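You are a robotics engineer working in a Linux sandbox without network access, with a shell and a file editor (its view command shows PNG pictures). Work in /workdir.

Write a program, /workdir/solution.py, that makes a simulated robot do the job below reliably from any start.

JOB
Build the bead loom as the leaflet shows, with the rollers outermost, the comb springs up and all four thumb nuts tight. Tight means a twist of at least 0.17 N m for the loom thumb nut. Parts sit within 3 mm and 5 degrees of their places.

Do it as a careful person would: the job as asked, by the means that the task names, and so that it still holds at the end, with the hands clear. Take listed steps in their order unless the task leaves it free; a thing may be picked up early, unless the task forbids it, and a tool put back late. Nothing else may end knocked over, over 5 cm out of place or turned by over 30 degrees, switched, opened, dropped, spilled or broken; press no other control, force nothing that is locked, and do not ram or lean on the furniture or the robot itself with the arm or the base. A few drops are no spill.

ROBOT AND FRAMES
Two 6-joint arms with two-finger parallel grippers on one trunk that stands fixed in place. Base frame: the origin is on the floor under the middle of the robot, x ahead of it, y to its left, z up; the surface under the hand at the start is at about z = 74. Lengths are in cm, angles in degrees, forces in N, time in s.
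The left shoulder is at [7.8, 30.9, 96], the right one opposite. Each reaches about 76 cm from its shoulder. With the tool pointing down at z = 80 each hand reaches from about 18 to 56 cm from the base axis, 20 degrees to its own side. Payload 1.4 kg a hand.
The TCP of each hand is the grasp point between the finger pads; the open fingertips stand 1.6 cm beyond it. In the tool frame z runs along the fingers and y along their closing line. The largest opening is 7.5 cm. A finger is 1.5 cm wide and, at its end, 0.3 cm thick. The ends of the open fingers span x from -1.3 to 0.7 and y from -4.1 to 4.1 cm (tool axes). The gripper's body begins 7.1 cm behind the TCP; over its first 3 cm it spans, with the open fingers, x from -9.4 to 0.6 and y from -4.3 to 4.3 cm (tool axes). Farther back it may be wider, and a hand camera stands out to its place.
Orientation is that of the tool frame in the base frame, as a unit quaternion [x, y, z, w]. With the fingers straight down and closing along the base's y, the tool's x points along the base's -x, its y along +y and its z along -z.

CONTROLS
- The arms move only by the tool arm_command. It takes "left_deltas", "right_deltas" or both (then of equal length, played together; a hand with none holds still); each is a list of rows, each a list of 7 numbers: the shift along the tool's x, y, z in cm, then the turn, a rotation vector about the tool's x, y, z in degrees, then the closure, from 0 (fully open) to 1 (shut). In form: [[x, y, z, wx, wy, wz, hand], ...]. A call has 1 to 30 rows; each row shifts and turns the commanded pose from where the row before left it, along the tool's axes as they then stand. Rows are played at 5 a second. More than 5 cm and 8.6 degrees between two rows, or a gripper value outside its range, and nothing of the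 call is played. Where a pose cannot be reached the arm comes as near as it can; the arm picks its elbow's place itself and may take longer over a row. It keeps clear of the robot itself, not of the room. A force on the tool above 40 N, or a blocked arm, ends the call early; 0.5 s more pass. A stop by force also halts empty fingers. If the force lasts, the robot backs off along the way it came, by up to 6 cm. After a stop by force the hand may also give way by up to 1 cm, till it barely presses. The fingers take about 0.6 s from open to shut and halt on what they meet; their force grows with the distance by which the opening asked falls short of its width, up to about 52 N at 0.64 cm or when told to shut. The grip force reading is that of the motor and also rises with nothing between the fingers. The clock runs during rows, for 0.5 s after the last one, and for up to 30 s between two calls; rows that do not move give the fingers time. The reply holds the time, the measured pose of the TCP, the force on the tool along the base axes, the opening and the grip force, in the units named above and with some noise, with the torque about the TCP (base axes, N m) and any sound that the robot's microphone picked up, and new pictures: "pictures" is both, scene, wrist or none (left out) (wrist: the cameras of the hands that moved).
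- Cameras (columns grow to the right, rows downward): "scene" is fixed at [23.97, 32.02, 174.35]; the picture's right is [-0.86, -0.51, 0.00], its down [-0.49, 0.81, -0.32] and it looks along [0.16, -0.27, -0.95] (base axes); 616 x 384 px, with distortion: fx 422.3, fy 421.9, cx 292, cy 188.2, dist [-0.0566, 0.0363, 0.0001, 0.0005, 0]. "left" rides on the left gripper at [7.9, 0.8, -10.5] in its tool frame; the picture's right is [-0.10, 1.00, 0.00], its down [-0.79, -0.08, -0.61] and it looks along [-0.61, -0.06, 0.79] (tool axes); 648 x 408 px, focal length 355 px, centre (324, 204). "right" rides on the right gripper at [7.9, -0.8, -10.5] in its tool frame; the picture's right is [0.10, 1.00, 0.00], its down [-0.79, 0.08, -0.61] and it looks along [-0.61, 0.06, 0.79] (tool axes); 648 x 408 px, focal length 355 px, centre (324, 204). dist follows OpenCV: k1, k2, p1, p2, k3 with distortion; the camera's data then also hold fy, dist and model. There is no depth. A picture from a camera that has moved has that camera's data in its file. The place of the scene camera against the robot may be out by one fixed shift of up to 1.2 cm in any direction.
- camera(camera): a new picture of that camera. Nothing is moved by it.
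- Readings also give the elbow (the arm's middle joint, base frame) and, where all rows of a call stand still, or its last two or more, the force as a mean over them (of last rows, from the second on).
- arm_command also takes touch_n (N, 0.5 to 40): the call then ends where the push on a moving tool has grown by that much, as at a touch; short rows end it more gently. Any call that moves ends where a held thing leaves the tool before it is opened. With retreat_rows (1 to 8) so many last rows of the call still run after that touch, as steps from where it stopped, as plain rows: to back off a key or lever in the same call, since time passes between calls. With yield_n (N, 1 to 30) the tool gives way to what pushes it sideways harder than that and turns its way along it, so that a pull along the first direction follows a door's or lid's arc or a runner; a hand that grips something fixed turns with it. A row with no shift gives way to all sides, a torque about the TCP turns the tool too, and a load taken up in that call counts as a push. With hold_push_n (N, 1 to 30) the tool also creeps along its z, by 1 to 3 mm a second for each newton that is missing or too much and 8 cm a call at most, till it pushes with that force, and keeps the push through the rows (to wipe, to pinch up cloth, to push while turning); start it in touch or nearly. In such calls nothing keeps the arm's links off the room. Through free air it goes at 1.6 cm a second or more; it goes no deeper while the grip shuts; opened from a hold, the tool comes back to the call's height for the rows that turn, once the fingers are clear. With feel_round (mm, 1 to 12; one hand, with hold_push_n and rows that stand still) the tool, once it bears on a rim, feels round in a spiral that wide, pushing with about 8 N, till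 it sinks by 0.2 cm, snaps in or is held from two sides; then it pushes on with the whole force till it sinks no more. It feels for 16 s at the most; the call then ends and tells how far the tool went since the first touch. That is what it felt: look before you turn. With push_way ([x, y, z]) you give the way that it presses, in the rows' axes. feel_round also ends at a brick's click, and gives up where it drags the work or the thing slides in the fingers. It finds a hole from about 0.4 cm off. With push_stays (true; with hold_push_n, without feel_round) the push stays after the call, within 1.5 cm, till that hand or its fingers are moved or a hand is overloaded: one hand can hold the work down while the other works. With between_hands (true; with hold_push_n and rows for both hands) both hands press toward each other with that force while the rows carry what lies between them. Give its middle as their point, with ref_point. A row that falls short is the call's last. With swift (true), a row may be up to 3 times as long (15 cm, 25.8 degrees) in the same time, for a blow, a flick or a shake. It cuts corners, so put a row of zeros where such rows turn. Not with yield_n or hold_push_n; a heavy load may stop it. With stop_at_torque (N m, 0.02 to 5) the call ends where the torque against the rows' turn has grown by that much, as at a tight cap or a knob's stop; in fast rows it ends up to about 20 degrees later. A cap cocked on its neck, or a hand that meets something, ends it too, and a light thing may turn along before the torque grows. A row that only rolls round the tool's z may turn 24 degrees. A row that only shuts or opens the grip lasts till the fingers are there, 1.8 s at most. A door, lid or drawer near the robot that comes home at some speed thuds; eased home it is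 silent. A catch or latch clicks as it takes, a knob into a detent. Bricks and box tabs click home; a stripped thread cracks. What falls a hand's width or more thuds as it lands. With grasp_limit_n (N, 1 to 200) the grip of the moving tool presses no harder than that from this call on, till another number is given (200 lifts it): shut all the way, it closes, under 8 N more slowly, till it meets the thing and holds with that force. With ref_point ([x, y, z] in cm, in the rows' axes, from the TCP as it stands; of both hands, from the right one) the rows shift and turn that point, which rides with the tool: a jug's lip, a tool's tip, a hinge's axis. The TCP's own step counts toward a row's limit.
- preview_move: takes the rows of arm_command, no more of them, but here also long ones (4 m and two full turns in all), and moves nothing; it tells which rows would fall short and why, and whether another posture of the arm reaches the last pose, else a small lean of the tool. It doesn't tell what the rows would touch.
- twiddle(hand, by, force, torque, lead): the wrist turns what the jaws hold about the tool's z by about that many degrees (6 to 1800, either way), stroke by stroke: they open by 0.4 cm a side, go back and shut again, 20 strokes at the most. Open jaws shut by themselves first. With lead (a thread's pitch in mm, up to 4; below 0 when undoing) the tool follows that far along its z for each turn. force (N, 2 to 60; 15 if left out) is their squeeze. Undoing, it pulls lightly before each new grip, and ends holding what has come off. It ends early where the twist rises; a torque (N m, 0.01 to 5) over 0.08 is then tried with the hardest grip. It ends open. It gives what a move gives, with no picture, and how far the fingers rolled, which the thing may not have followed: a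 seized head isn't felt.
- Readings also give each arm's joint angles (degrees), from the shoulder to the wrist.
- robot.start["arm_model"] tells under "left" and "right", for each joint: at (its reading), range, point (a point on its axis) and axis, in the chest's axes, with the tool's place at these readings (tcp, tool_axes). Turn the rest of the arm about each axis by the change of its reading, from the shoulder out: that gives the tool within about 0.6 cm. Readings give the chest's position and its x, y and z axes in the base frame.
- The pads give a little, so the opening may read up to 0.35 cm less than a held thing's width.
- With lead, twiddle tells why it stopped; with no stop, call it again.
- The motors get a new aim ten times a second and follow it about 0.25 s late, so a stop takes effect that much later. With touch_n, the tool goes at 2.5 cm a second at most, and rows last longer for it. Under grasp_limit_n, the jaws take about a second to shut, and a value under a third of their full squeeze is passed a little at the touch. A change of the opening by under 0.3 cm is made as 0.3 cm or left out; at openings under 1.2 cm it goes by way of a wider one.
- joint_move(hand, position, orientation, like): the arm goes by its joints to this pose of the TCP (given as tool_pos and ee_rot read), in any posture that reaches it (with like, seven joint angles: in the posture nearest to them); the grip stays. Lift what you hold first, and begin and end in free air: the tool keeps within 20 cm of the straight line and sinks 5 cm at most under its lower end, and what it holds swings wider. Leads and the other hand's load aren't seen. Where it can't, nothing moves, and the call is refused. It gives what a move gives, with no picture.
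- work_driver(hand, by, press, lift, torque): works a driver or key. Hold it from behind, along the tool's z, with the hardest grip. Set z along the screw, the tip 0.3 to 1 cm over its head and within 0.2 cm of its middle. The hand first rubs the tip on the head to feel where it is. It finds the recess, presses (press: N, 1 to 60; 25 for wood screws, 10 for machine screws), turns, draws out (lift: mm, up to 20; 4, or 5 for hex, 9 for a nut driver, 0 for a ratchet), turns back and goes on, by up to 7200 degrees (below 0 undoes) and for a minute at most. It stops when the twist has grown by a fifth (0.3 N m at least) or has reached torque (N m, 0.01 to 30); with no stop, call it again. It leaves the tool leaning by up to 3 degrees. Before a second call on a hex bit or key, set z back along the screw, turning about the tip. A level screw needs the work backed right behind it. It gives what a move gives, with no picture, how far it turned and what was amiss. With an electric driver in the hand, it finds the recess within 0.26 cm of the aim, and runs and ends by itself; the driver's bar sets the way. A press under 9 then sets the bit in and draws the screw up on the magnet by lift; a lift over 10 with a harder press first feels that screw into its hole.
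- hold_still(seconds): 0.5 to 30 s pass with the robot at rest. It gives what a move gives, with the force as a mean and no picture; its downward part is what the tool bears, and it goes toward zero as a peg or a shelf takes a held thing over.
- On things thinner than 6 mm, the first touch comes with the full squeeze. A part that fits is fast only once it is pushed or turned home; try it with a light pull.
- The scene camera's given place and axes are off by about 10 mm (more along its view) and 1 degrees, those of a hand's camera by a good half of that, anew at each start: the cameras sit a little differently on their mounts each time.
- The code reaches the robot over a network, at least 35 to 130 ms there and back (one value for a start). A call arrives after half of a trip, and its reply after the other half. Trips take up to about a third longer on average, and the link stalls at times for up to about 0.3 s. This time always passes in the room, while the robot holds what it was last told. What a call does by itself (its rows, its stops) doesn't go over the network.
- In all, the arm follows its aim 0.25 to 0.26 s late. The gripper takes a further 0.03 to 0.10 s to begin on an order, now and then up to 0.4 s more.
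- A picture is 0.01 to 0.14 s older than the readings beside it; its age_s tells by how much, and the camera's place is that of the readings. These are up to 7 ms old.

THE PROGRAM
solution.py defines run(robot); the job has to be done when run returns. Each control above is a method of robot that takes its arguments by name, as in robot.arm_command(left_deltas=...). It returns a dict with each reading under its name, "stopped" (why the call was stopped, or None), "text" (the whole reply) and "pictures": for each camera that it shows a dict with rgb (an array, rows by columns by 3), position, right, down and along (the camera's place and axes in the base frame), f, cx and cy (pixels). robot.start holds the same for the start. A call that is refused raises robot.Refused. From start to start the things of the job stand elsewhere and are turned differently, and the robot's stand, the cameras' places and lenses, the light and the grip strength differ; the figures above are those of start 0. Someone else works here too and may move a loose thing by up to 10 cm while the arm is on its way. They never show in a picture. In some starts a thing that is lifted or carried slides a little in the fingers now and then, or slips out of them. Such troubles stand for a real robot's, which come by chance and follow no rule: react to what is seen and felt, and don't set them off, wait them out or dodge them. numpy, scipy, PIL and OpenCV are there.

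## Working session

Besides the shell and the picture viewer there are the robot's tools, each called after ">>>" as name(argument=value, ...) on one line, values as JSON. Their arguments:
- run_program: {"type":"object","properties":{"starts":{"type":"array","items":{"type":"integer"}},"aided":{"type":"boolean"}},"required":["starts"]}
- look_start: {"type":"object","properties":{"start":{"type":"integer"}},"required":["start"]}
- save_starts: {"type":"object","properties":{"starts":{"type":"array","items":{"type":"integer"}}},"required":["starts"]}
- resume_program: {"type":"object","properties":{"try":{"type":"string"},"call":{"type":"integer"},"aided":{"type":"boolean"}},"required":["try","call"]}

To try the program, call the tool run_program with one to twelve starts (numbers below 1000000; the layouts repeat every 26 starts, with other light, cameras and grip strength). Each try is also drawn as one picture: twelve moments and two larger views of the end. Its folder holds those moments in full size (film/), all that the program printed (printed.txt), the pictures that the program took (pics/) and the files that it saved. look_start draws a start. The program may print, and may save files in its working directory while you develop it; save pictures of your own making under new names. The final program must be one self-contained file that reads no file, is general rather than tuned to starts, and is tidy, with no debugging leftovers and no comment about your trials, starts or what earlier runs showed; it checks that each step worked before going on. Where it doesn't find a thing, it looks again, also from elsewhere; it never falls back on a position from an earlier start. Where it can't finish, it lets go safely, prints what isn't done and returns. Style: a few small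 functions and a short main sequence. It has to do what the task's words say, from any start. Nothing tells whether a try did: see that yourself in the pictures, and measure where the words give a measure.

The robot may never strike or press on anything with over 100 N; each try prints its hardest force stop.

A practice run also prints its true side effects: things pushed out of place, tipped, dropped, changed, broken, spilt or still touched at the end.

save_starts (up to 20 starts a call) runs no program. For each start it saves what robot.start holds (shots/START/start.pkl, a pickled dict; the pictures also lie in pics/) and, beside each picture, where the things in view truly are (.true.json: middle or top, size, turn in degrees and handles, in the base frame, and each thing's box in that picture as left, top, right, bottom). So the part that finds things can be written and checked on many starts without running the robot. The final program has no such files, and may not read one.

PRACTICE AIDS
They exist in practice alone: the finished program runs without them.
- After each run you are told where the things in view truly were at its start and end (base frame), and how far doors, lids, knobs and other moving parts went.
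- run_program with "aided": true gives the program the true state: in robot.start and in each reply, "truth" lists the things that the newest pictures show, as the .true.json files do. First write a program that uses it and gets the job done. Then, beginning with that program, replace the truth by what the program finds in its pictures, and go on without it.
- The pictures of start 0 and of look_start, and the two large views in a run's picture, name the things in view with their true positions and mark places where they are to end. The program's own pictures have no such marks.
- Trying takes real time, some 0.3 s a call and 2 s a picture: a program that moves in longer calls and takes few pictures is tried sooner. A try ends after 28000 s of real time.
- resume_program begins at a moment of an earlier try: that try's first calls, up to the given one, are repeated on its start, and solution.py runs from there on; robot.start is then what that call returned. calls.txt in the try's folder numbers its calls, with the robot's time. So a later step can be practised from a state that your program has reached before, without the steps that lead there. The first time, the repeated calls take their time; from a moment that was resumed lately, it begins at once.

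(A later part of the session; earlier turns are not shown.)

```bash
cd /workdir; cat src/e_arm.py
```

```text
# ---------------------------------------------------------------- the arms

DOWN = turn(Y, 180)
WRIST = shift(4.4, 0, 16.63)
LINKS = np.array([26.4, 25.224, 7.4])
ELBOW_BEND = 13.76
LOWEST = np.array([-140, -60, 24, -86, -86, -116.0])
HIGHEST = np.array([140, 110, 165, 86, 86, 116.0])
STIFFNESS = np.array([80, 80, 80, 10, 10, 10.0])            # N m for each radian that a joint trails its command
FRICTION = np.array([0.45, 0.6, 0.47, 1.04, 1.1, 0.85])     # how far a moving joint trails its command,
DRAG = np.array([0, 0.81, 0.59, 0.18, 0, 0])                # and how much farther for its burden
SAG = np.array([0, 0.41, -0.12, 0.44, -0.24, 0])            # how far its burden bends a joint beyond its reading
DROOP = np.array([0.05, 0.38, 0.22, 0.05, 0, -0.05])        # how far a free joint rests beyond its command
PLAY = np.array([0.14, 0.06, 0.03, 0.08, 0.11, 0.09])       # how far a link trails its motor ...
PLAY_LAG = np.array([0.12, 1.6, 0.95, 0.35, 0.35, 0.3])     # ... once the motor trails its command by this much
PRELOAD = np.array([0.22, 0, 0, -0.55, 0.6, 0.45])          # too little to move a joint, enough to take up its play
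KICK = np.array([1.3, 0.35, 0.56, 1.75, 1.65, 1.25])        # the least pulse that moves a joint without burden,
KICK_GAIN = np.array([0.55, 0.5, 0.6, 0.42, 0.38, 0.42])    # its step for each degree more,
KICK_SCATTER = np.array([0.15, 0.15, 0.25, 0.12, 0.08, 0.08])   # and how much such steps vary
MOST_LAG = 8.0
FLEX = 0.025                                                # cm that the links give for each newton
JOINT_SETS = np.array(list(itertools.product((0, 1), repeat=6)))[1:]
NUDGES = np.vstack([np.zeros(6), np.eye(6) * 0.01])
FOLDED = np.array([25, -2, 96, 76, 0, 0.0])
SAFE_HEIGHT = TABLE + 12.5
DOUBT = np.array([3.0] * 3 + [4.0] * 3 + [3.0] * 3 + [0.8] * 2 + [0.08] * 3 + [0.3] * 3)


class Trouble(Exception):
    """A step did not work out and has to be planned anew."""


def pointing(yaw, pitch=0.0, roll=0.0):
    """The tool's orientation, its fingers leaning forward by the pitch."""
    return turn(Z, yaw) @ turn(Y, -np.asarray(pitch)) @ turn(X, roll) @ DOWN


def link_angles(q):
    return np.radians(np.cumsum(q[..., 1:4], -1) - [0, ELBOW_BEND, 0])


def wrist_turn(q):
    return turn(Y, q[..., 1:4].sum(-1) - 180) @ turn(X, q[..., 4]) @ turn(Z, q[..., 5]) @ DOWN


def forward(q):
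    """The tool's pose relative to the shoulder for joint angles."""
    links = link_angles(q)
    return turn(Z, q[..., 0]) @ shift(2 + np.sin(links) @ LINKS, 0, np.cos(links) @ LINKS) @ wrist_turn(q) @ WRIST


def inverse(pose):
    """Joint angles for a pose relative to the shoulder; NaN where it is out of reach."""
    x, y, z = np.moveaxis(spot(pose @ inv(WRIST)), -1, 0)
    swing = np.degrees(np.arctan2(y, x))
    m = turn(Z, -swing) @ pose @ DOWN
    lean = np.arctan2(m[..., 0, 2], m[..., 2, 2]) + np.pi
    out, up = np.hypot(x, y) - 2 - LINKS[2] * np.sin(lean), z - LINKS[2] * np.cos(lean)
    cosine = (out ** 2 + up ** 2 - LINKS[0] ** 2 - LINKS[1] ** 2) / (2 * LINKS[0] * LINKS[1])
    elbow = np.arccos(np.where(abs(cosine) <= 1, cosine, np.nan))
    shoulder = np.arctan2(out, up) - np.arctan2(LINKS[1] * np.sin(elbow), LINKS[0] + LINKS[1] * np.cos(elbow))
    rest = [shoulder, elbow, lean - shoulder - elbow, -np.arcsin(np.clip(m[..., 1, 2], -1, 1)), np.arctan2(m[..., 1, 0], m[..., 1, 1])]
    return np.stack([swing, *np.degrees(rest)], -1) + [0, 0, ELBOW_BEND, -ELBOW_BEND, 0, 0]


def burden(q):
    """A measure of how hard the arm's own weight turns each joint."""
    upper, fore, last = np.moveaxis(np.sin(link_angles(q)), -1, 0)
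    hand = wrist_turn(q)[..., :3, :3] @ [-0.22, 0, 1]
    outer, none = last + hand[..., 0], 0 * last
    return np.stack([none, upper + 0.7 * fore + 0.2 * outer, fore + 0.3 * outer, outer, hand[..., 1], none], -1)


def friction(q):
    return FRICTION + DRAG * abs(burden(q))


def lead(q, change, share):
    """How far the command has to be ahead of the joints for them to make such a change."""
    return (share * friction(q) + PLAY) * np.sign(change) * (abs(change) > 0.06) - DROOP


def joint_room(q):
    """Distance to the nearest joint limit, of which a straight elbow is the worst; negative beyond it or out of reach."""
    return np.nan_to_num(np.minimum((q - LOWEST) / [1, 1, 2.5, 1, 1, 1], HIGHEST - q).min(-1), nan=-99)


def eased(start, end, count):
    share = np.arange(1, count + 1) / count
    return start + (0.5 * share + 0.5 * share ** 2 * (3 - 2 * share))[:, None] * (end - start)


class Arm:
    """One arm. Poses are true ones: the readings corrected by what the camera has shown."""

    def __init__(self, robot, name):
        self.robot, self.name, self.side = robot, name, 1 if name == "left" else -1
        self.shoulder = shift(6, 30 * self.side, 96)
        self.errors = np.zeros(len(DOUBT))
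        self.mount = shift(7.94, 0.77 * self.side, -10.48) @ turn(Z, 5.6 * self.side) @ turn(Y, -37.7) @ turn(Z, 90)
        self.mat = np.log([94.0, 114.0, 92.0])
        self.closure, self.load, self.kicks = 0.0, None, np.array([KICK, KICK])
        self.read(robot.start)
        self.command, self.unsynced = self.motors.copy(), 0

    def read(self, reply):
        """Takes in a reply; the rounded joint readings are sharpened by the tool's pose."""
        a = reply[self.name + "_joint angles"]
        q = np.array([-self.side * a[0], a[1], a[3], a[4], self.side * (a[5] - 90), self.side * a[6]])
        pose = shift(*reply[self.name + "_tool_pos"])
        pose[:3, :3] = Rotation.from_quat(reply[self.name + "_ee_rot"]).as_matrix()
        misses = untwist(inv(pose) @ self.shoulder @ forward(q + NUDGES)) / np.repeat([0.008, 0.035], 3)
        slopes = np.vstack([(misses[1:] - misses[0]).T / 0.01, np.eye(6) / 0.03])
        self.motors = q - np.linalg.lstsq(slopes, np.r_[misses[0], np.zeros(6)], rcond=None)[0]
        self.gap, self.reply = reply[self.name + "_finger_gap"], reply

    @property
    def angles(self):
        return self.motors - PLAY * np.clip((self.command - self.motors + DROOP) / PLAY_LAG, -1, 1)

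    @property
    def tool(self):
        return self.pose_at(self.angles)

    def pose_at(self, angles, errors=None):
        e = self.errors if errors is None else errors
        return self.shoulder @ twist(np.r_[e[6:11], 0]) @ forward(angles + SAG * burden(angles) + e[:6]) @ twist(e[11:])

    def angles_for(self, pose):
        e = self.errors
        q = inverse(inv(self.shoulder @ twist(np.r_[e[6:11], 0])) @ pose @ inv(twist(e[11:]))) - e[:6]
        return q - SAG * burden(q)

    def resync(self):
        """Sets the commanded pose outright to where the arm stands, since it drifts from the sum of many rows."""
        q = np.clip(self.motors - DROOP, LOWEST, HIGHEST)
        pose = self.shoulder @ forward(q)
        with contextlib.suppress(self.robot.Refused):
            self.read(self.robot.joint_move(hand=self.name, position=spot(pose).tolist(),
                                            orientation=Rotation.from_matrix(pose[:3, :3]).as_quat().tolist()))
            self.command, self.unsynced = q, 0

    def play(self, commands, closures=None, **options):
        """Runs through commanded joint angles, one to a row. Returns why the robot stopped, if it did."""
        closures = np.broadcast_to(self.closure if closures is None else closures, len(commands))
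        rows, ends = [], [self.command]
        for command, closure in zip(np.clip(commands, LOWEST - 2, HIGHEST + 2), closures):
            for parts in itertools.count(1):
                path = np.linspace(ends[-1], command, parts + 1)
                steps = untwist(inv(forward(path[:-1])) @ forward(path[1:]))
                if max(norm(steps[:, :3], axis=1).max() / 4.9, norm(steps[:, 3:], axis=1).max() / 8.5) < 1 + 2 * ("swift" in options):
                    break
            rows += [[*map(float, step), float(closure)] for step in steps]
            ends += list(path[1:])
        for first in range(0, len(rows), 30):
            batch = rows[first:first + 30]
            self.read(self.robot.arm_command(**{self.name + "_deltas": batch}, **options))
            self.command, self.closure, self.unsynced = ends[first + len(batch)], batch[-1][6], self.unsynced + 1
            if self.reply["stopped"]:
                self.command = self.motors - DROOP
                return self.reply["stopped"]
        return None

    def commands_for(self, path, force=0.0):
        """Commands that take the joints along a path: they lead by the friction, and make the tool bear down with that force."""
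        path = np.vstack([[self.angles] * 3, path, [path[-1]] * 2])
        changes = np.where(np.ptp(path, axis=0) > 0.1, path[3:] - path[:-3], 0)
        leads = lead(path[3:], 20 * changes, 0.9) + self.bearing(path[3:], force, FINGERTIPS)
        return np.vstack([self.angles + leads[0], path[3:] + leads])

    def follow(self, path, **options):
        self.check(self.play(self.commands_for(path), **options))

    def glide(self, goal, step=1.0):
        """Moves the tool straight to a pose, by about that many cm a row."""
        way = untwist(inv(self.tool) @ goal)
        count = int(max(norm(way[:3]) / step, norm(way[3:]) / (3 * step))) + 1
        path = self.angles_for(self.tool @ twist(eased(np.zeros(6), way, count)))
        if joint_room(path).min() < -1.5:
            raise Trouble("the way is out of reach")
        self.follow(path)

    def misses(self, goal, point, within, above):
        """The tool's errors, in tolerances, as it stands and with each joint nudged.

        Sideways they count from the line along which the shoulder alone would lower the point to its goal.
        """
        poses, goal = self.pose_at(self.angles + NUDGES) @ shift(*point), goal @ shift(*point)
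        misses = np.c_[spot(goal) - spot(poses), untwist(goal @ inv(poses))[:, 3:]]
        fall = misses[2, :3] - misses[0, :3]
        misses[:, :2] -= misses[:, 2:3] * fall[:2] / fall[2]
        tolerances = np.r_[within, within, max(0.15, 0.55 * above), np.array([1.1, 1.1, 0.7]) * (0.8 + 5 * within)]
        return (misses + [0, 0, above, 0, 0, 0]) / tolerances

    def settle(self, goal, point=(0, 0, 0), within=0.05, above=0.0, tries=12):
        """Pulses the joints till a point of the tool is at its goal, or that far above it. Returns the pulses it took."""
        for count in range(tries):
            misses = self.misses(goal, point, within, above)
            if max(norm(misses[0, :2]), abs(misses[0, 2:]).max()) < 1:
                return count
            slopes = (misses[0] - misses[1:]).T / 0.01 * JOINT_SETS[:, None]
            effort = np.eye(6) * (0.3 + 0.004 * (slopes ** 2).sum(1, keepdims=True))
            changes = np.linalg.solve(slopes.transpose(0, 2, 1) @ slopes + effort, (misses[0] @ slopes)[..., None])
            left = misses[0] - (slopes @ changes)[..., 0]
            costs = (left ** 2).sum(1) + (changes * (effort @ changes)).sum((1, 2)) + 0.15 * ((slopes * KICK_SCATTER) ** 2).sum((1, 2))
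            change = changes[costs.argmin(), :, 0]
            self.pulse(change / max(1, abs(change).max() / 1.1))
        return tries

    def pulse(self, change):
        """Makes a small change of the joints against their friction, and learns how hard each has to be kicked."""
        start, way = self.angles, np.sign(change) * (abs(change) > 0.02)
        sides = (way > 0).astype(int), np.arange(6)
        kick = np.where(way != 0, way * (self.kicks[sides] + 2 * (friction(start) - FRICTION)) + change / KICK_GAIN, PRELOAD)
        self.check(self.play(start - DROOP + [kick, PRELOAD + 0.7 * change]))
        short = way * (change - (self.angles - start)) / KICK_GAIN
        self.kicks[sides] = np.clip(self.kicks[sides] + np.clip(0.6 * short, -0.3, 0.3), KICK - 0.7, KICK + 1.0)

    def sink(self, depth):
        """Lowers the tool, or lifts it, by the shoulder alone, while friction holds the other joints."""
        drop = (self.tool - self.pose_at(self.angles + np.eye(6)[1]))[Z, 3]
        command = self.angles + PRELOAD - DROOP
        self.check(self.play([command + np.eye(6)[1] * (np.sign(depth) * friction(command) + depth / drop * share) for share in (0, 0.5, 1, 1)]))

    def bearing(self, angles, force, point):
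        """The lag of the joints that makes a point of the tool press down with that force."""
        heights = spot(self.pose_at(angles[..., None, :] + NUDGES) @ shift(*point))[..., Z]
        lag = np.degrees(force * np.degrees(heights[..., :1] - heights[..., 1:]) / STIFFNESS)
        return lag / np.maximum(1, abs(lag).max(-1, keepdims=True) / MOST_LAG)

    def bear(self, force, point):
        """Presses a point of the tool down where it stands."""
        command = self.angles - DROOP + np.eye(6)[1] * friction(self.angles) + self.bearing(self.angles, force, point)
        self.check(self.play([(self.command + command) / 2, command, command]))

    def press(self, goal, force, point):
        """Takes a short step down to a pose, and bears on with that force."""
        angles = self.angles_for(goal)
        way = self.angles_for(shift(z=-1) @ goal) - angles
        command = angles + lead(angles, way, 0.7) + self.bearing(angles, force, point)
        self.check(self.play([(self.command + command) / 2, command, command]))

    def screw(self, point, turns, torque, **options):
        """Turns the tool clockwise about a point's plumb line, a row to each angle, bearing down a little. True if the twist stops it."""
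        path = self.angles_for(about(shift(*point), turn(Z, -turns)) @ self.tool)
        path = path[np.cumprod(joint_room(path) > -1) > 0]
        if not len(path):
            raise Trouble("the hand can turn no farther")
        stopped = self.play(self.commands_for(path, 3.0), stop_at_torque=torque, **options)
        if stopped and "torque" in stopped:
            return True
        self.check(stopped)
        return False

    def rest(self, **options):
        self.play([self.angles + PRELOAD - DROOP] * 2, **options)

    def set_gap(self, gap, **options):
        """Lets the joints come to rest and moves the fingers."""
        self.play([self.angles + PRELOAD - DROOP] * 4, np.repeat([self.closure, np.clip(1 - gap / OPEN, 0, 1)], 2), **options)

    def points(self):
        """The hand and its load as points in the tool's frame."""
        load = [] if self.load is None else [carry(self.load.held, self.load.kind.shape.corners)]
        return np.vstack([hand_points(self.gap), *load])

    def way_out(self, angles, points):
        """Joint angles from these on up, till the hand is above everything on the table."""
        tool = self.pose_at(angles)
        rise = max(SAFE_HEIGHT - carry(tool, points)[:, Z].min(), 0)
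        path = self.angles_for(shift(z=np.linspace(0, rise, 2 + int(rise / 1.8))[1:]) @ tool)
        return np.vstack([angles, path[np.cumprod(joint_room(path) > 0) > 0]])

    def rise(self):
        if len(path := self.way_out(self.angles, self.points())[1:]):
            self.follow(path)

    def travel(self, goal, bodies):
        """Goes up, across and down to a pose, drawing the arm in on the way if it has to."""
        points, end = self.points(), self.angles_for(goal)
        if joint_room(end) < -1.5:
            raise Trouble("the pose is out of reach")
        near = norm(spot(goal) - spot(self.tool)) < 6 and abs(end - self.angles).max() < 25
        if near and clearance(carry(self.pose_at(eased(self.angles, end, 6)), points), bodies).min() > 0.8:
            path = eased(self.angles, end, 4)
        else:
            up, down = self.way_out(self.angles, points), self.way_out(end, points)[::-1]
            middle = (up[-1] + down[0]) / 2
            ways = [self.across([up[-1], middle * (1 - pull) + pull * np.r_[middle[0], FOLDED[1:4], middle[4:]], down[0]], points)
                    for pull in (0, 0.4, 0.8)]
            across = max(ways, key=lambda way: clearance(carry(self.pose_at(way), points), bodies, 2.0).min().round(1))
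            path = np.vstack([up[1:], across, down[1:]])
        self.follow(path)
        if abs(self.command - self.motors).max() > 5:
            raise Trouble("the arm does not follow")

    def across(self, stations, points):
        first, middle, last = stations
        count = 2 + int(max((abs(last - first) / [3.5, 4, 6, 6, 6, 6]).max(), norm(middle - (first + last) / 2) / 3))
        share = eased(np.zeros(1), np.ones(1), count)
        path = first + share * (last - first) + 4 * share * (1 - share) * (middle - (first + last) / 2)
        path = np.vstack([first, path])
        for _ in range(3):
            poses = self.pose_at(path)
            lack = np.maximum(SAFE_HEIGHT - carry(poses, points)[..., Z].min(1), 0)
            path[:, 1] -= np.degrees(lack / norm(spot(poses) - spot(self.shoulder), axis=1))
        return path

    def check(self, stopped):
        if stopped:
            raise Trouble(stopped)

    def look(self):
        """Lets the joints come to rest and takes a picture."""
        if self.unsynced > 12:
            self.resync()
        self.rest(pictures="wrist")
        pictures = self.reply.get("pictures") or self.robot.camera(camera=self.name)["pictures"]
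        view = View(pictures[self.name], self.tool @ self.mount, hand_bodies(self.tool, self.gap), self.mat)
        self.mat = view.mat
        return view
```

```bash
cd /workdir; cat src/f_plan.py src/d_hand.py
```

```text
# ---------------------------------------------------------------- planning

ROBOT_STAND = Shape([box((-10, 12.5), 45, (60, 90))], step=20)
HOVER = 4.0
MARGIN = 0.75
REGRIP_COST = 5.0
STROKE_STEP = 7.5
FIRST_TURN = 70
AWKWARD_PICKS = [(0.6, 0.35, 0), (3, MARGIN, 20), (3, MARGIN, -20), (5, MARGIN, 40), (5, MARGIN, -40)]   # cost, margin, skew


def clearance(clouds, bodies, enough=1.0):
    """The least distance, up to `enough`, between each cloud of points and the bodies."""
    least = np.full(clouds.shape[:-1], enough)
    lows, highs = clouds.min((0, 1)), clouds.max((0, 1))
    for shape, pose in bodies:
        corners = carry(pose, shape.corners)
        low, high = corners.min(0) - enough, corners.max(0) + enough
        if (low < highs).all() and (high > lows).all():
            near = ((clouds > low) & (clouds < high)).all(-1)
            least[near] = np.minimum(least[near], shape.distances(carry(inv(pose), clouds[near])).min(-1))
    return least.min(-1)


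def way_up(tool):
    """The steepest direction in which the hand can draw off without its pads touching the part."""
    closing = tool[..., :3, Y]
    return unit([0, 0, 1] - closing * closing[..., 2:])


def raised(tool, height):
    return shift(*np.moveaxis(way_up(tool) * height, -1, 0)) @ tool


def approach_gap(width, margin=MARGIN):
    return np.minimum(width + 2 * margin, OPEN)


@dataclass
class Holds:
    """For each way to hold a part: its cost, the tool's pose, the gap on the way in, and the part's pose in the hand."""
    costs: np.ndarray
    tools: np.ndarray
    gaps: np.ndarray
    held: np.ndarray

    def improve(self, other, extra):
        better = other.costs + extra < self.costs
        self.costs[better] = other.costs[better] + extra
        self.tools[better], self.gaps[better], self.held[better] = other.tools[better], other.gaps[better], other.held[better]


def posture_costs(arm, tools, least_room):
    """How awkward it is for the arm to come down to these poses."""
    lean = angle_between(tools[..., :3, Z], np.array([0, 0, -1]))
    usable = (lean < 66) & (abs(tools[..., Z, Y]) < 0.45)
    room = np.full(lean.shape, -99.0)
    room[usable] = np.minimum(*[joint_room(arm.angles_for(raised(tools[usable], h))) for h in (0, HOVER)])
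    costs = (lean / 40) ** 2 + 2 * np.clip(1 - room / 14, 0, 1) ** 2 + 6 * tools[..., Z, Y] ** 2
    return np.where(room < least_room, np.inf, costs)


def holds_on(arm, part, bodies, least_room, margin=MARGIN, skew=0):
    """The holds of an arm on a part. With a skew the fingers come down askew, and turn the part as they shut."""
    kind = part.kind
    square = part.pose @ kind.alike[:, None] @ kind.holds
    tools = about(shift(*np.moveaxis(spot(square @ shift(z=1.1)), -1, 0)), turn(Z, skew)) @ square
    gaps = approach_gap(kind.widths, margin + abs(skew) / 30)
    floor = min(TABLE, carry(part.pose, kind.shape.corners)[:, Z].min())
    sight = angle_between(tools[..., :3, :3] @ unit(SIGHT_LINE[0] - SIGHT_LINE[-1]), np.array([0, 0, 1]))
    costs = posture_costs(arm, tools, least_room) + ((sight - 38) / (40 if part.seat is None else 20)) ** 2
    if kind is NUTS and part.seat is not None:
        # a nut gets its first turn in the hold in which it is put on
        costs = np.mean([np.roll(costs.reshape(2, 36, -1), step, 1) for step in range(FIRST_TURN // 10 + 1)], 0).reshape(costs.shape)
    costs[costs > np.sort(costs, 0)[:12][-1]] = np.inf
    for gap in set(gaps):
        chosen = np.isfinite(costs) & (gaps == gap)
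        if chosen.any():
            clouds = carry(tools[chosen], hand_points(gap))
            free = clearance(clouds, bodies + [part.body] * (skew != 0))
            above = clouds[..., Z].min(1) - floor
            tight = 3 * np.clip(1 - free / 0.6, 0, 1) ** 2 + np.clip(1 - above / 0.3, 0, 1)
            hidden = clearance(carry(tools[chosen], SIGHT_LINE), bodies) < 0.2
            costs[chosen] += np.where((free > 0.05) & (above > 0.1), tight + 2 * hidden, np.inf)
    best = costs.argmin(0), np.arange(len(gaps))
    return Holds(costs[best], tools[best], gaps, inv(square[best]) @ part.pose)


def picks_of(arm, part, bodies):
    """The holds on a part that lies somewhere, with the ones that are harder to take where it lies awkwardly."""
    holds = holds_on(arm, part, bodies, 2.0)
    for extra, margin, skew in AWKWARD_PICKS:
        if (holds.costs + part.kind.costs).min() > extra + 0.5:
            holds.improve(holds_on(arm, part, bodies, 2.0, margin, skew), extra)
    return holds


@dataclass
class Transfer:
    """One pick and one put with the same hold. Without a seat, the part is only set down for a new hold."""
    arm: Arm
    part: Part
    width: float
    gap: float
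    pick: np.ndarray    # the tool's pose at the part
    held: np.ndarray    # the part's pose in the hand
    goal: np.ndarray    # the part's pose in the end
    seat: int
    cost: float


def best_transfer(bench, part, tables, place, seat=None):
    """The cheapest direct transfer between two places. After trouble, chance has a share in the choice."""
    options = []
    for arm in bench.arms:
        picks, puts = tables(arm, part), tables(arm, place)
        costs = picks.costs + puts.costs + part.kind.costs
        i = (costs + bench.troubles * RANDOM.uniform(0, 0.5, len(costs))).argmin()
        options.append(Transfer(arm, part, part.kind.widths[i], picks.gaps[i], picks.tools[i], picks.held[i],
                                puts.tools[i] @ picks.held[i], seat, costs[i] + bench.troubles * RANDOM.uniform(0, 0.7)))
    return min(options, key=lambda transfer: transfer.cost)


def table_of_holds(bench, bodies_for):
    """A function that gives an arm's holds on a part or at a place, and works each out only once."""
    @functools.cache
    def tables(arm, part):
        if part in bench.parts:
            return picks_of(arm, part, bodies_for(part))
        return holds_on(arm, part, bodies_for(part), 5.0)
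    return tables


def plan_next(bench, kind):
    """The transfer to make next so that all loose parts of a kind get to their seats most easily."""
    parts = sorted(bench.loose(kind), key=lambda part: part.pose[X, 3])
    if not parts:
        raise Trouble(f"no loose {kind.name} is to be seen")
    seats = {seat: Part(kind, bench.base @ kind.seats[seat], seat) for seat in bench.free_seats(kind)}
    now = table_of_holds(bench, lambda part: bench.bodies(part) if part in parts else bench.bodies(*parts))
    later = table_of_holds(bench, lambda part: bench.bodies(*parts))

    def cost(part, seat, tables):
        ends = sum(min(tables(arm, end).costs.min() for arm in bench.arms) for end in (part, seats[seat]))
        return min(best_transfer(bench, part, tables, seats[seat]).cost, ends + REGRIP_COST, 99)

    def rest(part, seat):
        others = [other for other in parts if other is not part]
        return min(sum(cost(*pair, later) for pair in zip(others, order))
                   for order in itertools.permutations(set(seats) - {seat}))

    open_seats = [seat for seat in seats if seat < 2 or seat - 2 not in seats]
    in_the_way = [part for part in parts if bench.over_base(spot(part.pose))]
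    part, seat = min(itertools.product(in_the_way or parts, open_seats),
                     key=lambda pair: cost(*pair, now) + rest(*pair) + 0.05 * parts.index(pair[0]))
    direct = best_transfer(bench, part, now, seats[seat], seat)
    if direct.cost < REGRIP_COST:
        return direct
    return plan_regrip(bench, part, seats[seat], direct)


def plan_regrip(bench, part, seated, direct):
    """The first transfer of the cheapest chain of transfers from where the part lies to its seat."""
    tables = table_of_holds(bench, lambda _: bench.bodies(part))
    kind, best = part.kind, direct
    for rests in (kind.rests[:1], kind.rests):
        stops = [Part(kind, pose) for pose in bench.free_places(part, rests)]
        to_go = {stop: best_transfer(bench, stop, tables, seated).cost for stop in stops}
        if len(rests) > 1:
            good = [stop for stop in stops if np.isfinite(to_go[stop])]
            to_go = {stop: min([to_go[stop]] + [best_transfer(bench, stop, tables, other).cost + to_go[other] + REGRIP_COST / 2
                                                for other in good]) for stop in stops}
        for stop in stops:
            first = best_transfer(bench, part, tables, stop)
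            first.cost += to_go[stop] + REGRIP_COST / 2
            best = min(best, first, key=lambda transfer: transfer.cost)
        if np.isfinite(best.cost):
            return best
    raise Trouble(f"no way to bring a {kind.name} to its place")


def plan_stroke(bench, nut):
    """An arm, and its tool's poses on a nut's seat along a clockwise stroke that is long and needs little lean."""
    seat, points, options = bench.base @ NUTS.seats[nut.seat], hand_points(approach_gap(NUTS.widths[0])), []
    for arm, lean in itertools.product(bench.arms, np.arange(-36, 37, 4)):
        holds = turn(Z, -np.arange(0, 360, STROKE_STEP)) @ shift(z=0.013 * abs(lean) - 0.35) @ turn(Y, lean) @ DOWN @ shift(z=-1.6)
        costs = posture_costs(arm, seat @ holds, 4.0)
        if (usable := np.isfinite(costs)).any():
            costs[usable] += np.where(clearance(carry(seat @ holds[usable], points), bench.bodies(nut)) > 0.1, 0, np.inf)
        for count in range(4, 29, 2):
            strokes = (np.arange(len(holds))[:, None] + np.arange(count + 1)) % len(holds)
            totals = costs[strokes].mean(1) + 25 / count + bench.troubles * RANDOM.uniform(0, 0.3, len(strokes))
            options.append((totals.min(), arm, holds[strokes[totals.argmin()]]))
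    cost, arm, holds = min(options, key=lambda option: option[0])
    if not np.isfinite(cost):
        raise Trouble("no hand can turn the thumb nut")
    return arm, holds


def plan_set_down(bench, arm):
    """A free place for the load, as the hand now holds it."""
    part = arm.load
    poses = (np.array(bench.free_places(part, part.kind.rests)).reshape(-1, 1, 4, 4) @ part.kind.alike).reshape(-1, 4, 4)
    tools = poses @ inv(part.held)
    costs = posture_costs(arm, tools, 2.0)
    for index in costs.argsort()[:np.isfinite(costs).sum()]:
        cloud = carry(tools[index:index + 1], hand_points(approach_gap(part.width)))
        if cloud[..., Z].min() > TABLE and clearance(cloud, bench.bodies())[0] > 0:
            return poses[index]
    raise Trouble(f"no place to set the {part.kind.name} down")


# ---------------------------------------------------------------- the hand

OPEN = 7.5
FINGERTIPS = (0, 0, 1.6)


def finger(side):
    """A finger whose pad lies at y = 0 and whose back is towards that side."""
    tip = [(0.65, 0, 1.6), (0.65, 0.3, 1.6), (-0.81, 0, 1.6), (-0.81, 0.3, 1.6)]
    knee = [(0.62, 0.05, -1.0), (0.62, 0.72, -1.0), (-2.93, 0.1, -1.0), (-2.93, 0.6, -1.0)]
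    root = [(0.6, 0.15, -4.6), (0.6, 2.21, -4.6), (-5.87, 0.23, -4.6), (-5.87, 2.0, -4.6)]
    pieces = [np.array(tip + knee), np.array(knee + root), box((-9, 0.7), (0.1, 2.45), (-7.1, -4.6))]
    return Shape([piece * [1, side, 1] for piece in pieces], step=0.45)


FINGERS = {side: finger(side) for side in (-1, 1)}
PALM = Shape([box((-9.4, 0.8), 4.8, (-10.1, -6.4))], step=1.5)
CAMERA_POINTS = np.array(list(itertools.product((6.6, 8.4, 10.2), (-2.4, -1.2, 0, 1.2, 2.4), (-13, -11, -9))))
WRIST_POINTS = np.vstack([rod(4.5, -26, -11, 8), circle(7.0, -16.6, 16)]) - [4.4, 0, 0]
SIGHT_LINE = np.linspace([7.9, 0, -10.5], [1.6, 0, -1.2], 10)     # from the camera towards the fingertips


def hand_bodies(tool, gap):
    return [(PALM, tool)] + [(shape, tool @ shift(y=side * gap / 2)) for side, shape in FINGERS.items()]


def hand_points(gap):
    """Points all over the hand and its camera, in the tool's frame."""
    clouds = [carry(pose, np.vstack([shape.corners, shape.edges[shape.edges[:, Z] > -1.5, :3], shape.edges[::4, :3]]))
              for shape, pose in hand_bodies(np.eye(4), gap)]
    return np.vstack(clouds + [CAMERA_POINTS, WRIST_POINTS])


def finger_outline(gap, camera_y):
    """The fingers' edges that stand out against the table in the hand's own camera."""
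    lines = []
    for side in (-1, 1):
        edges = [((0.63, 0.31, 1.45), (0.63, 0.72, -0.85)), ((0.63, 0.72, -1.0), (0.64, 2.21, -4.6)),
                 ((0.63, 0.05, 1.6), (0.63, 0.26, 1.6))]
        if gap / 2 - side * camera_y > 0.6:
            edges += [((-0.83, 0.01, 1.59), (-5.67, 0.23, -4.46)), ((0.63, 0.01, 1.6), (-0.83, 0.01, 1.59))]
        for ends in edges:
            start, end = (np.array(ends) + [0, gap / 2, 0]) * [1, side, 1]
            lines.append(edge_samples(start, end, np.zeros(3), np.zeros(3), 0.25))
    return np.vstack(lines)


def fit_camera_mount(views, gaps, mount):
    """The camera's pose in the tool's frame, from pictures of the fingers at several gaps."""
    outlines = [finger_outline(gap, mount[Y, 3]) for gap in gaps]

    def pixels(steps, view, outline):
        return view.project(carry(view.eye @ inv(twist(steps) @ mount), outline[:, :3]))

    def nearness(view):
        contrast = norm(np.dstack(np.gradient(cv2.GaussianBlur(view.image, (0, 0), 1), axis=(0, 1))), axis=2)
        grey = cv2.dilate(view.masks["grey"].astype(np.uint8), np.ones((7, 7)))
        return cv2.distanceTransform(((contrast < 4) | (grey == 0)).astype(np.uint8), cv2.DIST_L2, 3)

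    spread = np.array([0.6, 0.6, 0.6, 0.7, 0.7, 0.7])
    maps, best = [nearness(view) for view in views], None
    for _ in range(4):
        step = np.zeros(6)
        for width, limit in ((1, 20), (0.4, 8), (0.15, 4)):
            steps = step + RANDOM.normal(size=(2500, 6)) * spread * width
            cost = sum(np.minimum(sample(near, pixels(steps, view, outline)), limit).mean(1)
                       for near, view, outline in zip(maps, views, outlines))
            step = steps[cost.argmin()]
        for reach in (6, 4, 3, 2, 2):
            found = []
            for view, outline in zip(views, outlines):
                places, normals = view.edge_pixels(outline, view.eye @ inv(twist(step) @ mount))
                offsets, contrast = view.nearest_edges(places, normals, reach)
                found.append((view, outline[contrast > 8], (places + offsets[:, None] * normals)[contrast > 8], normals[contrast > 8]))
            fit = least_squares(lambda s: np.concatenate([((pixels(s, v, o) - p) * n).sum(1) for v, o, p, n in found] + [0.2 * s / spread]),
                                step, loss="cauchy", f_scale=reach / 5)
            step = fit.x
        share = (abs(fit.fun[:-6]) < 0.7).sum() / sum(map(len, outlines))
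        if best is None or share > best[0]:
            best = share, twist(step) @ mount
        if share > 0.8:
            break
    return best
```

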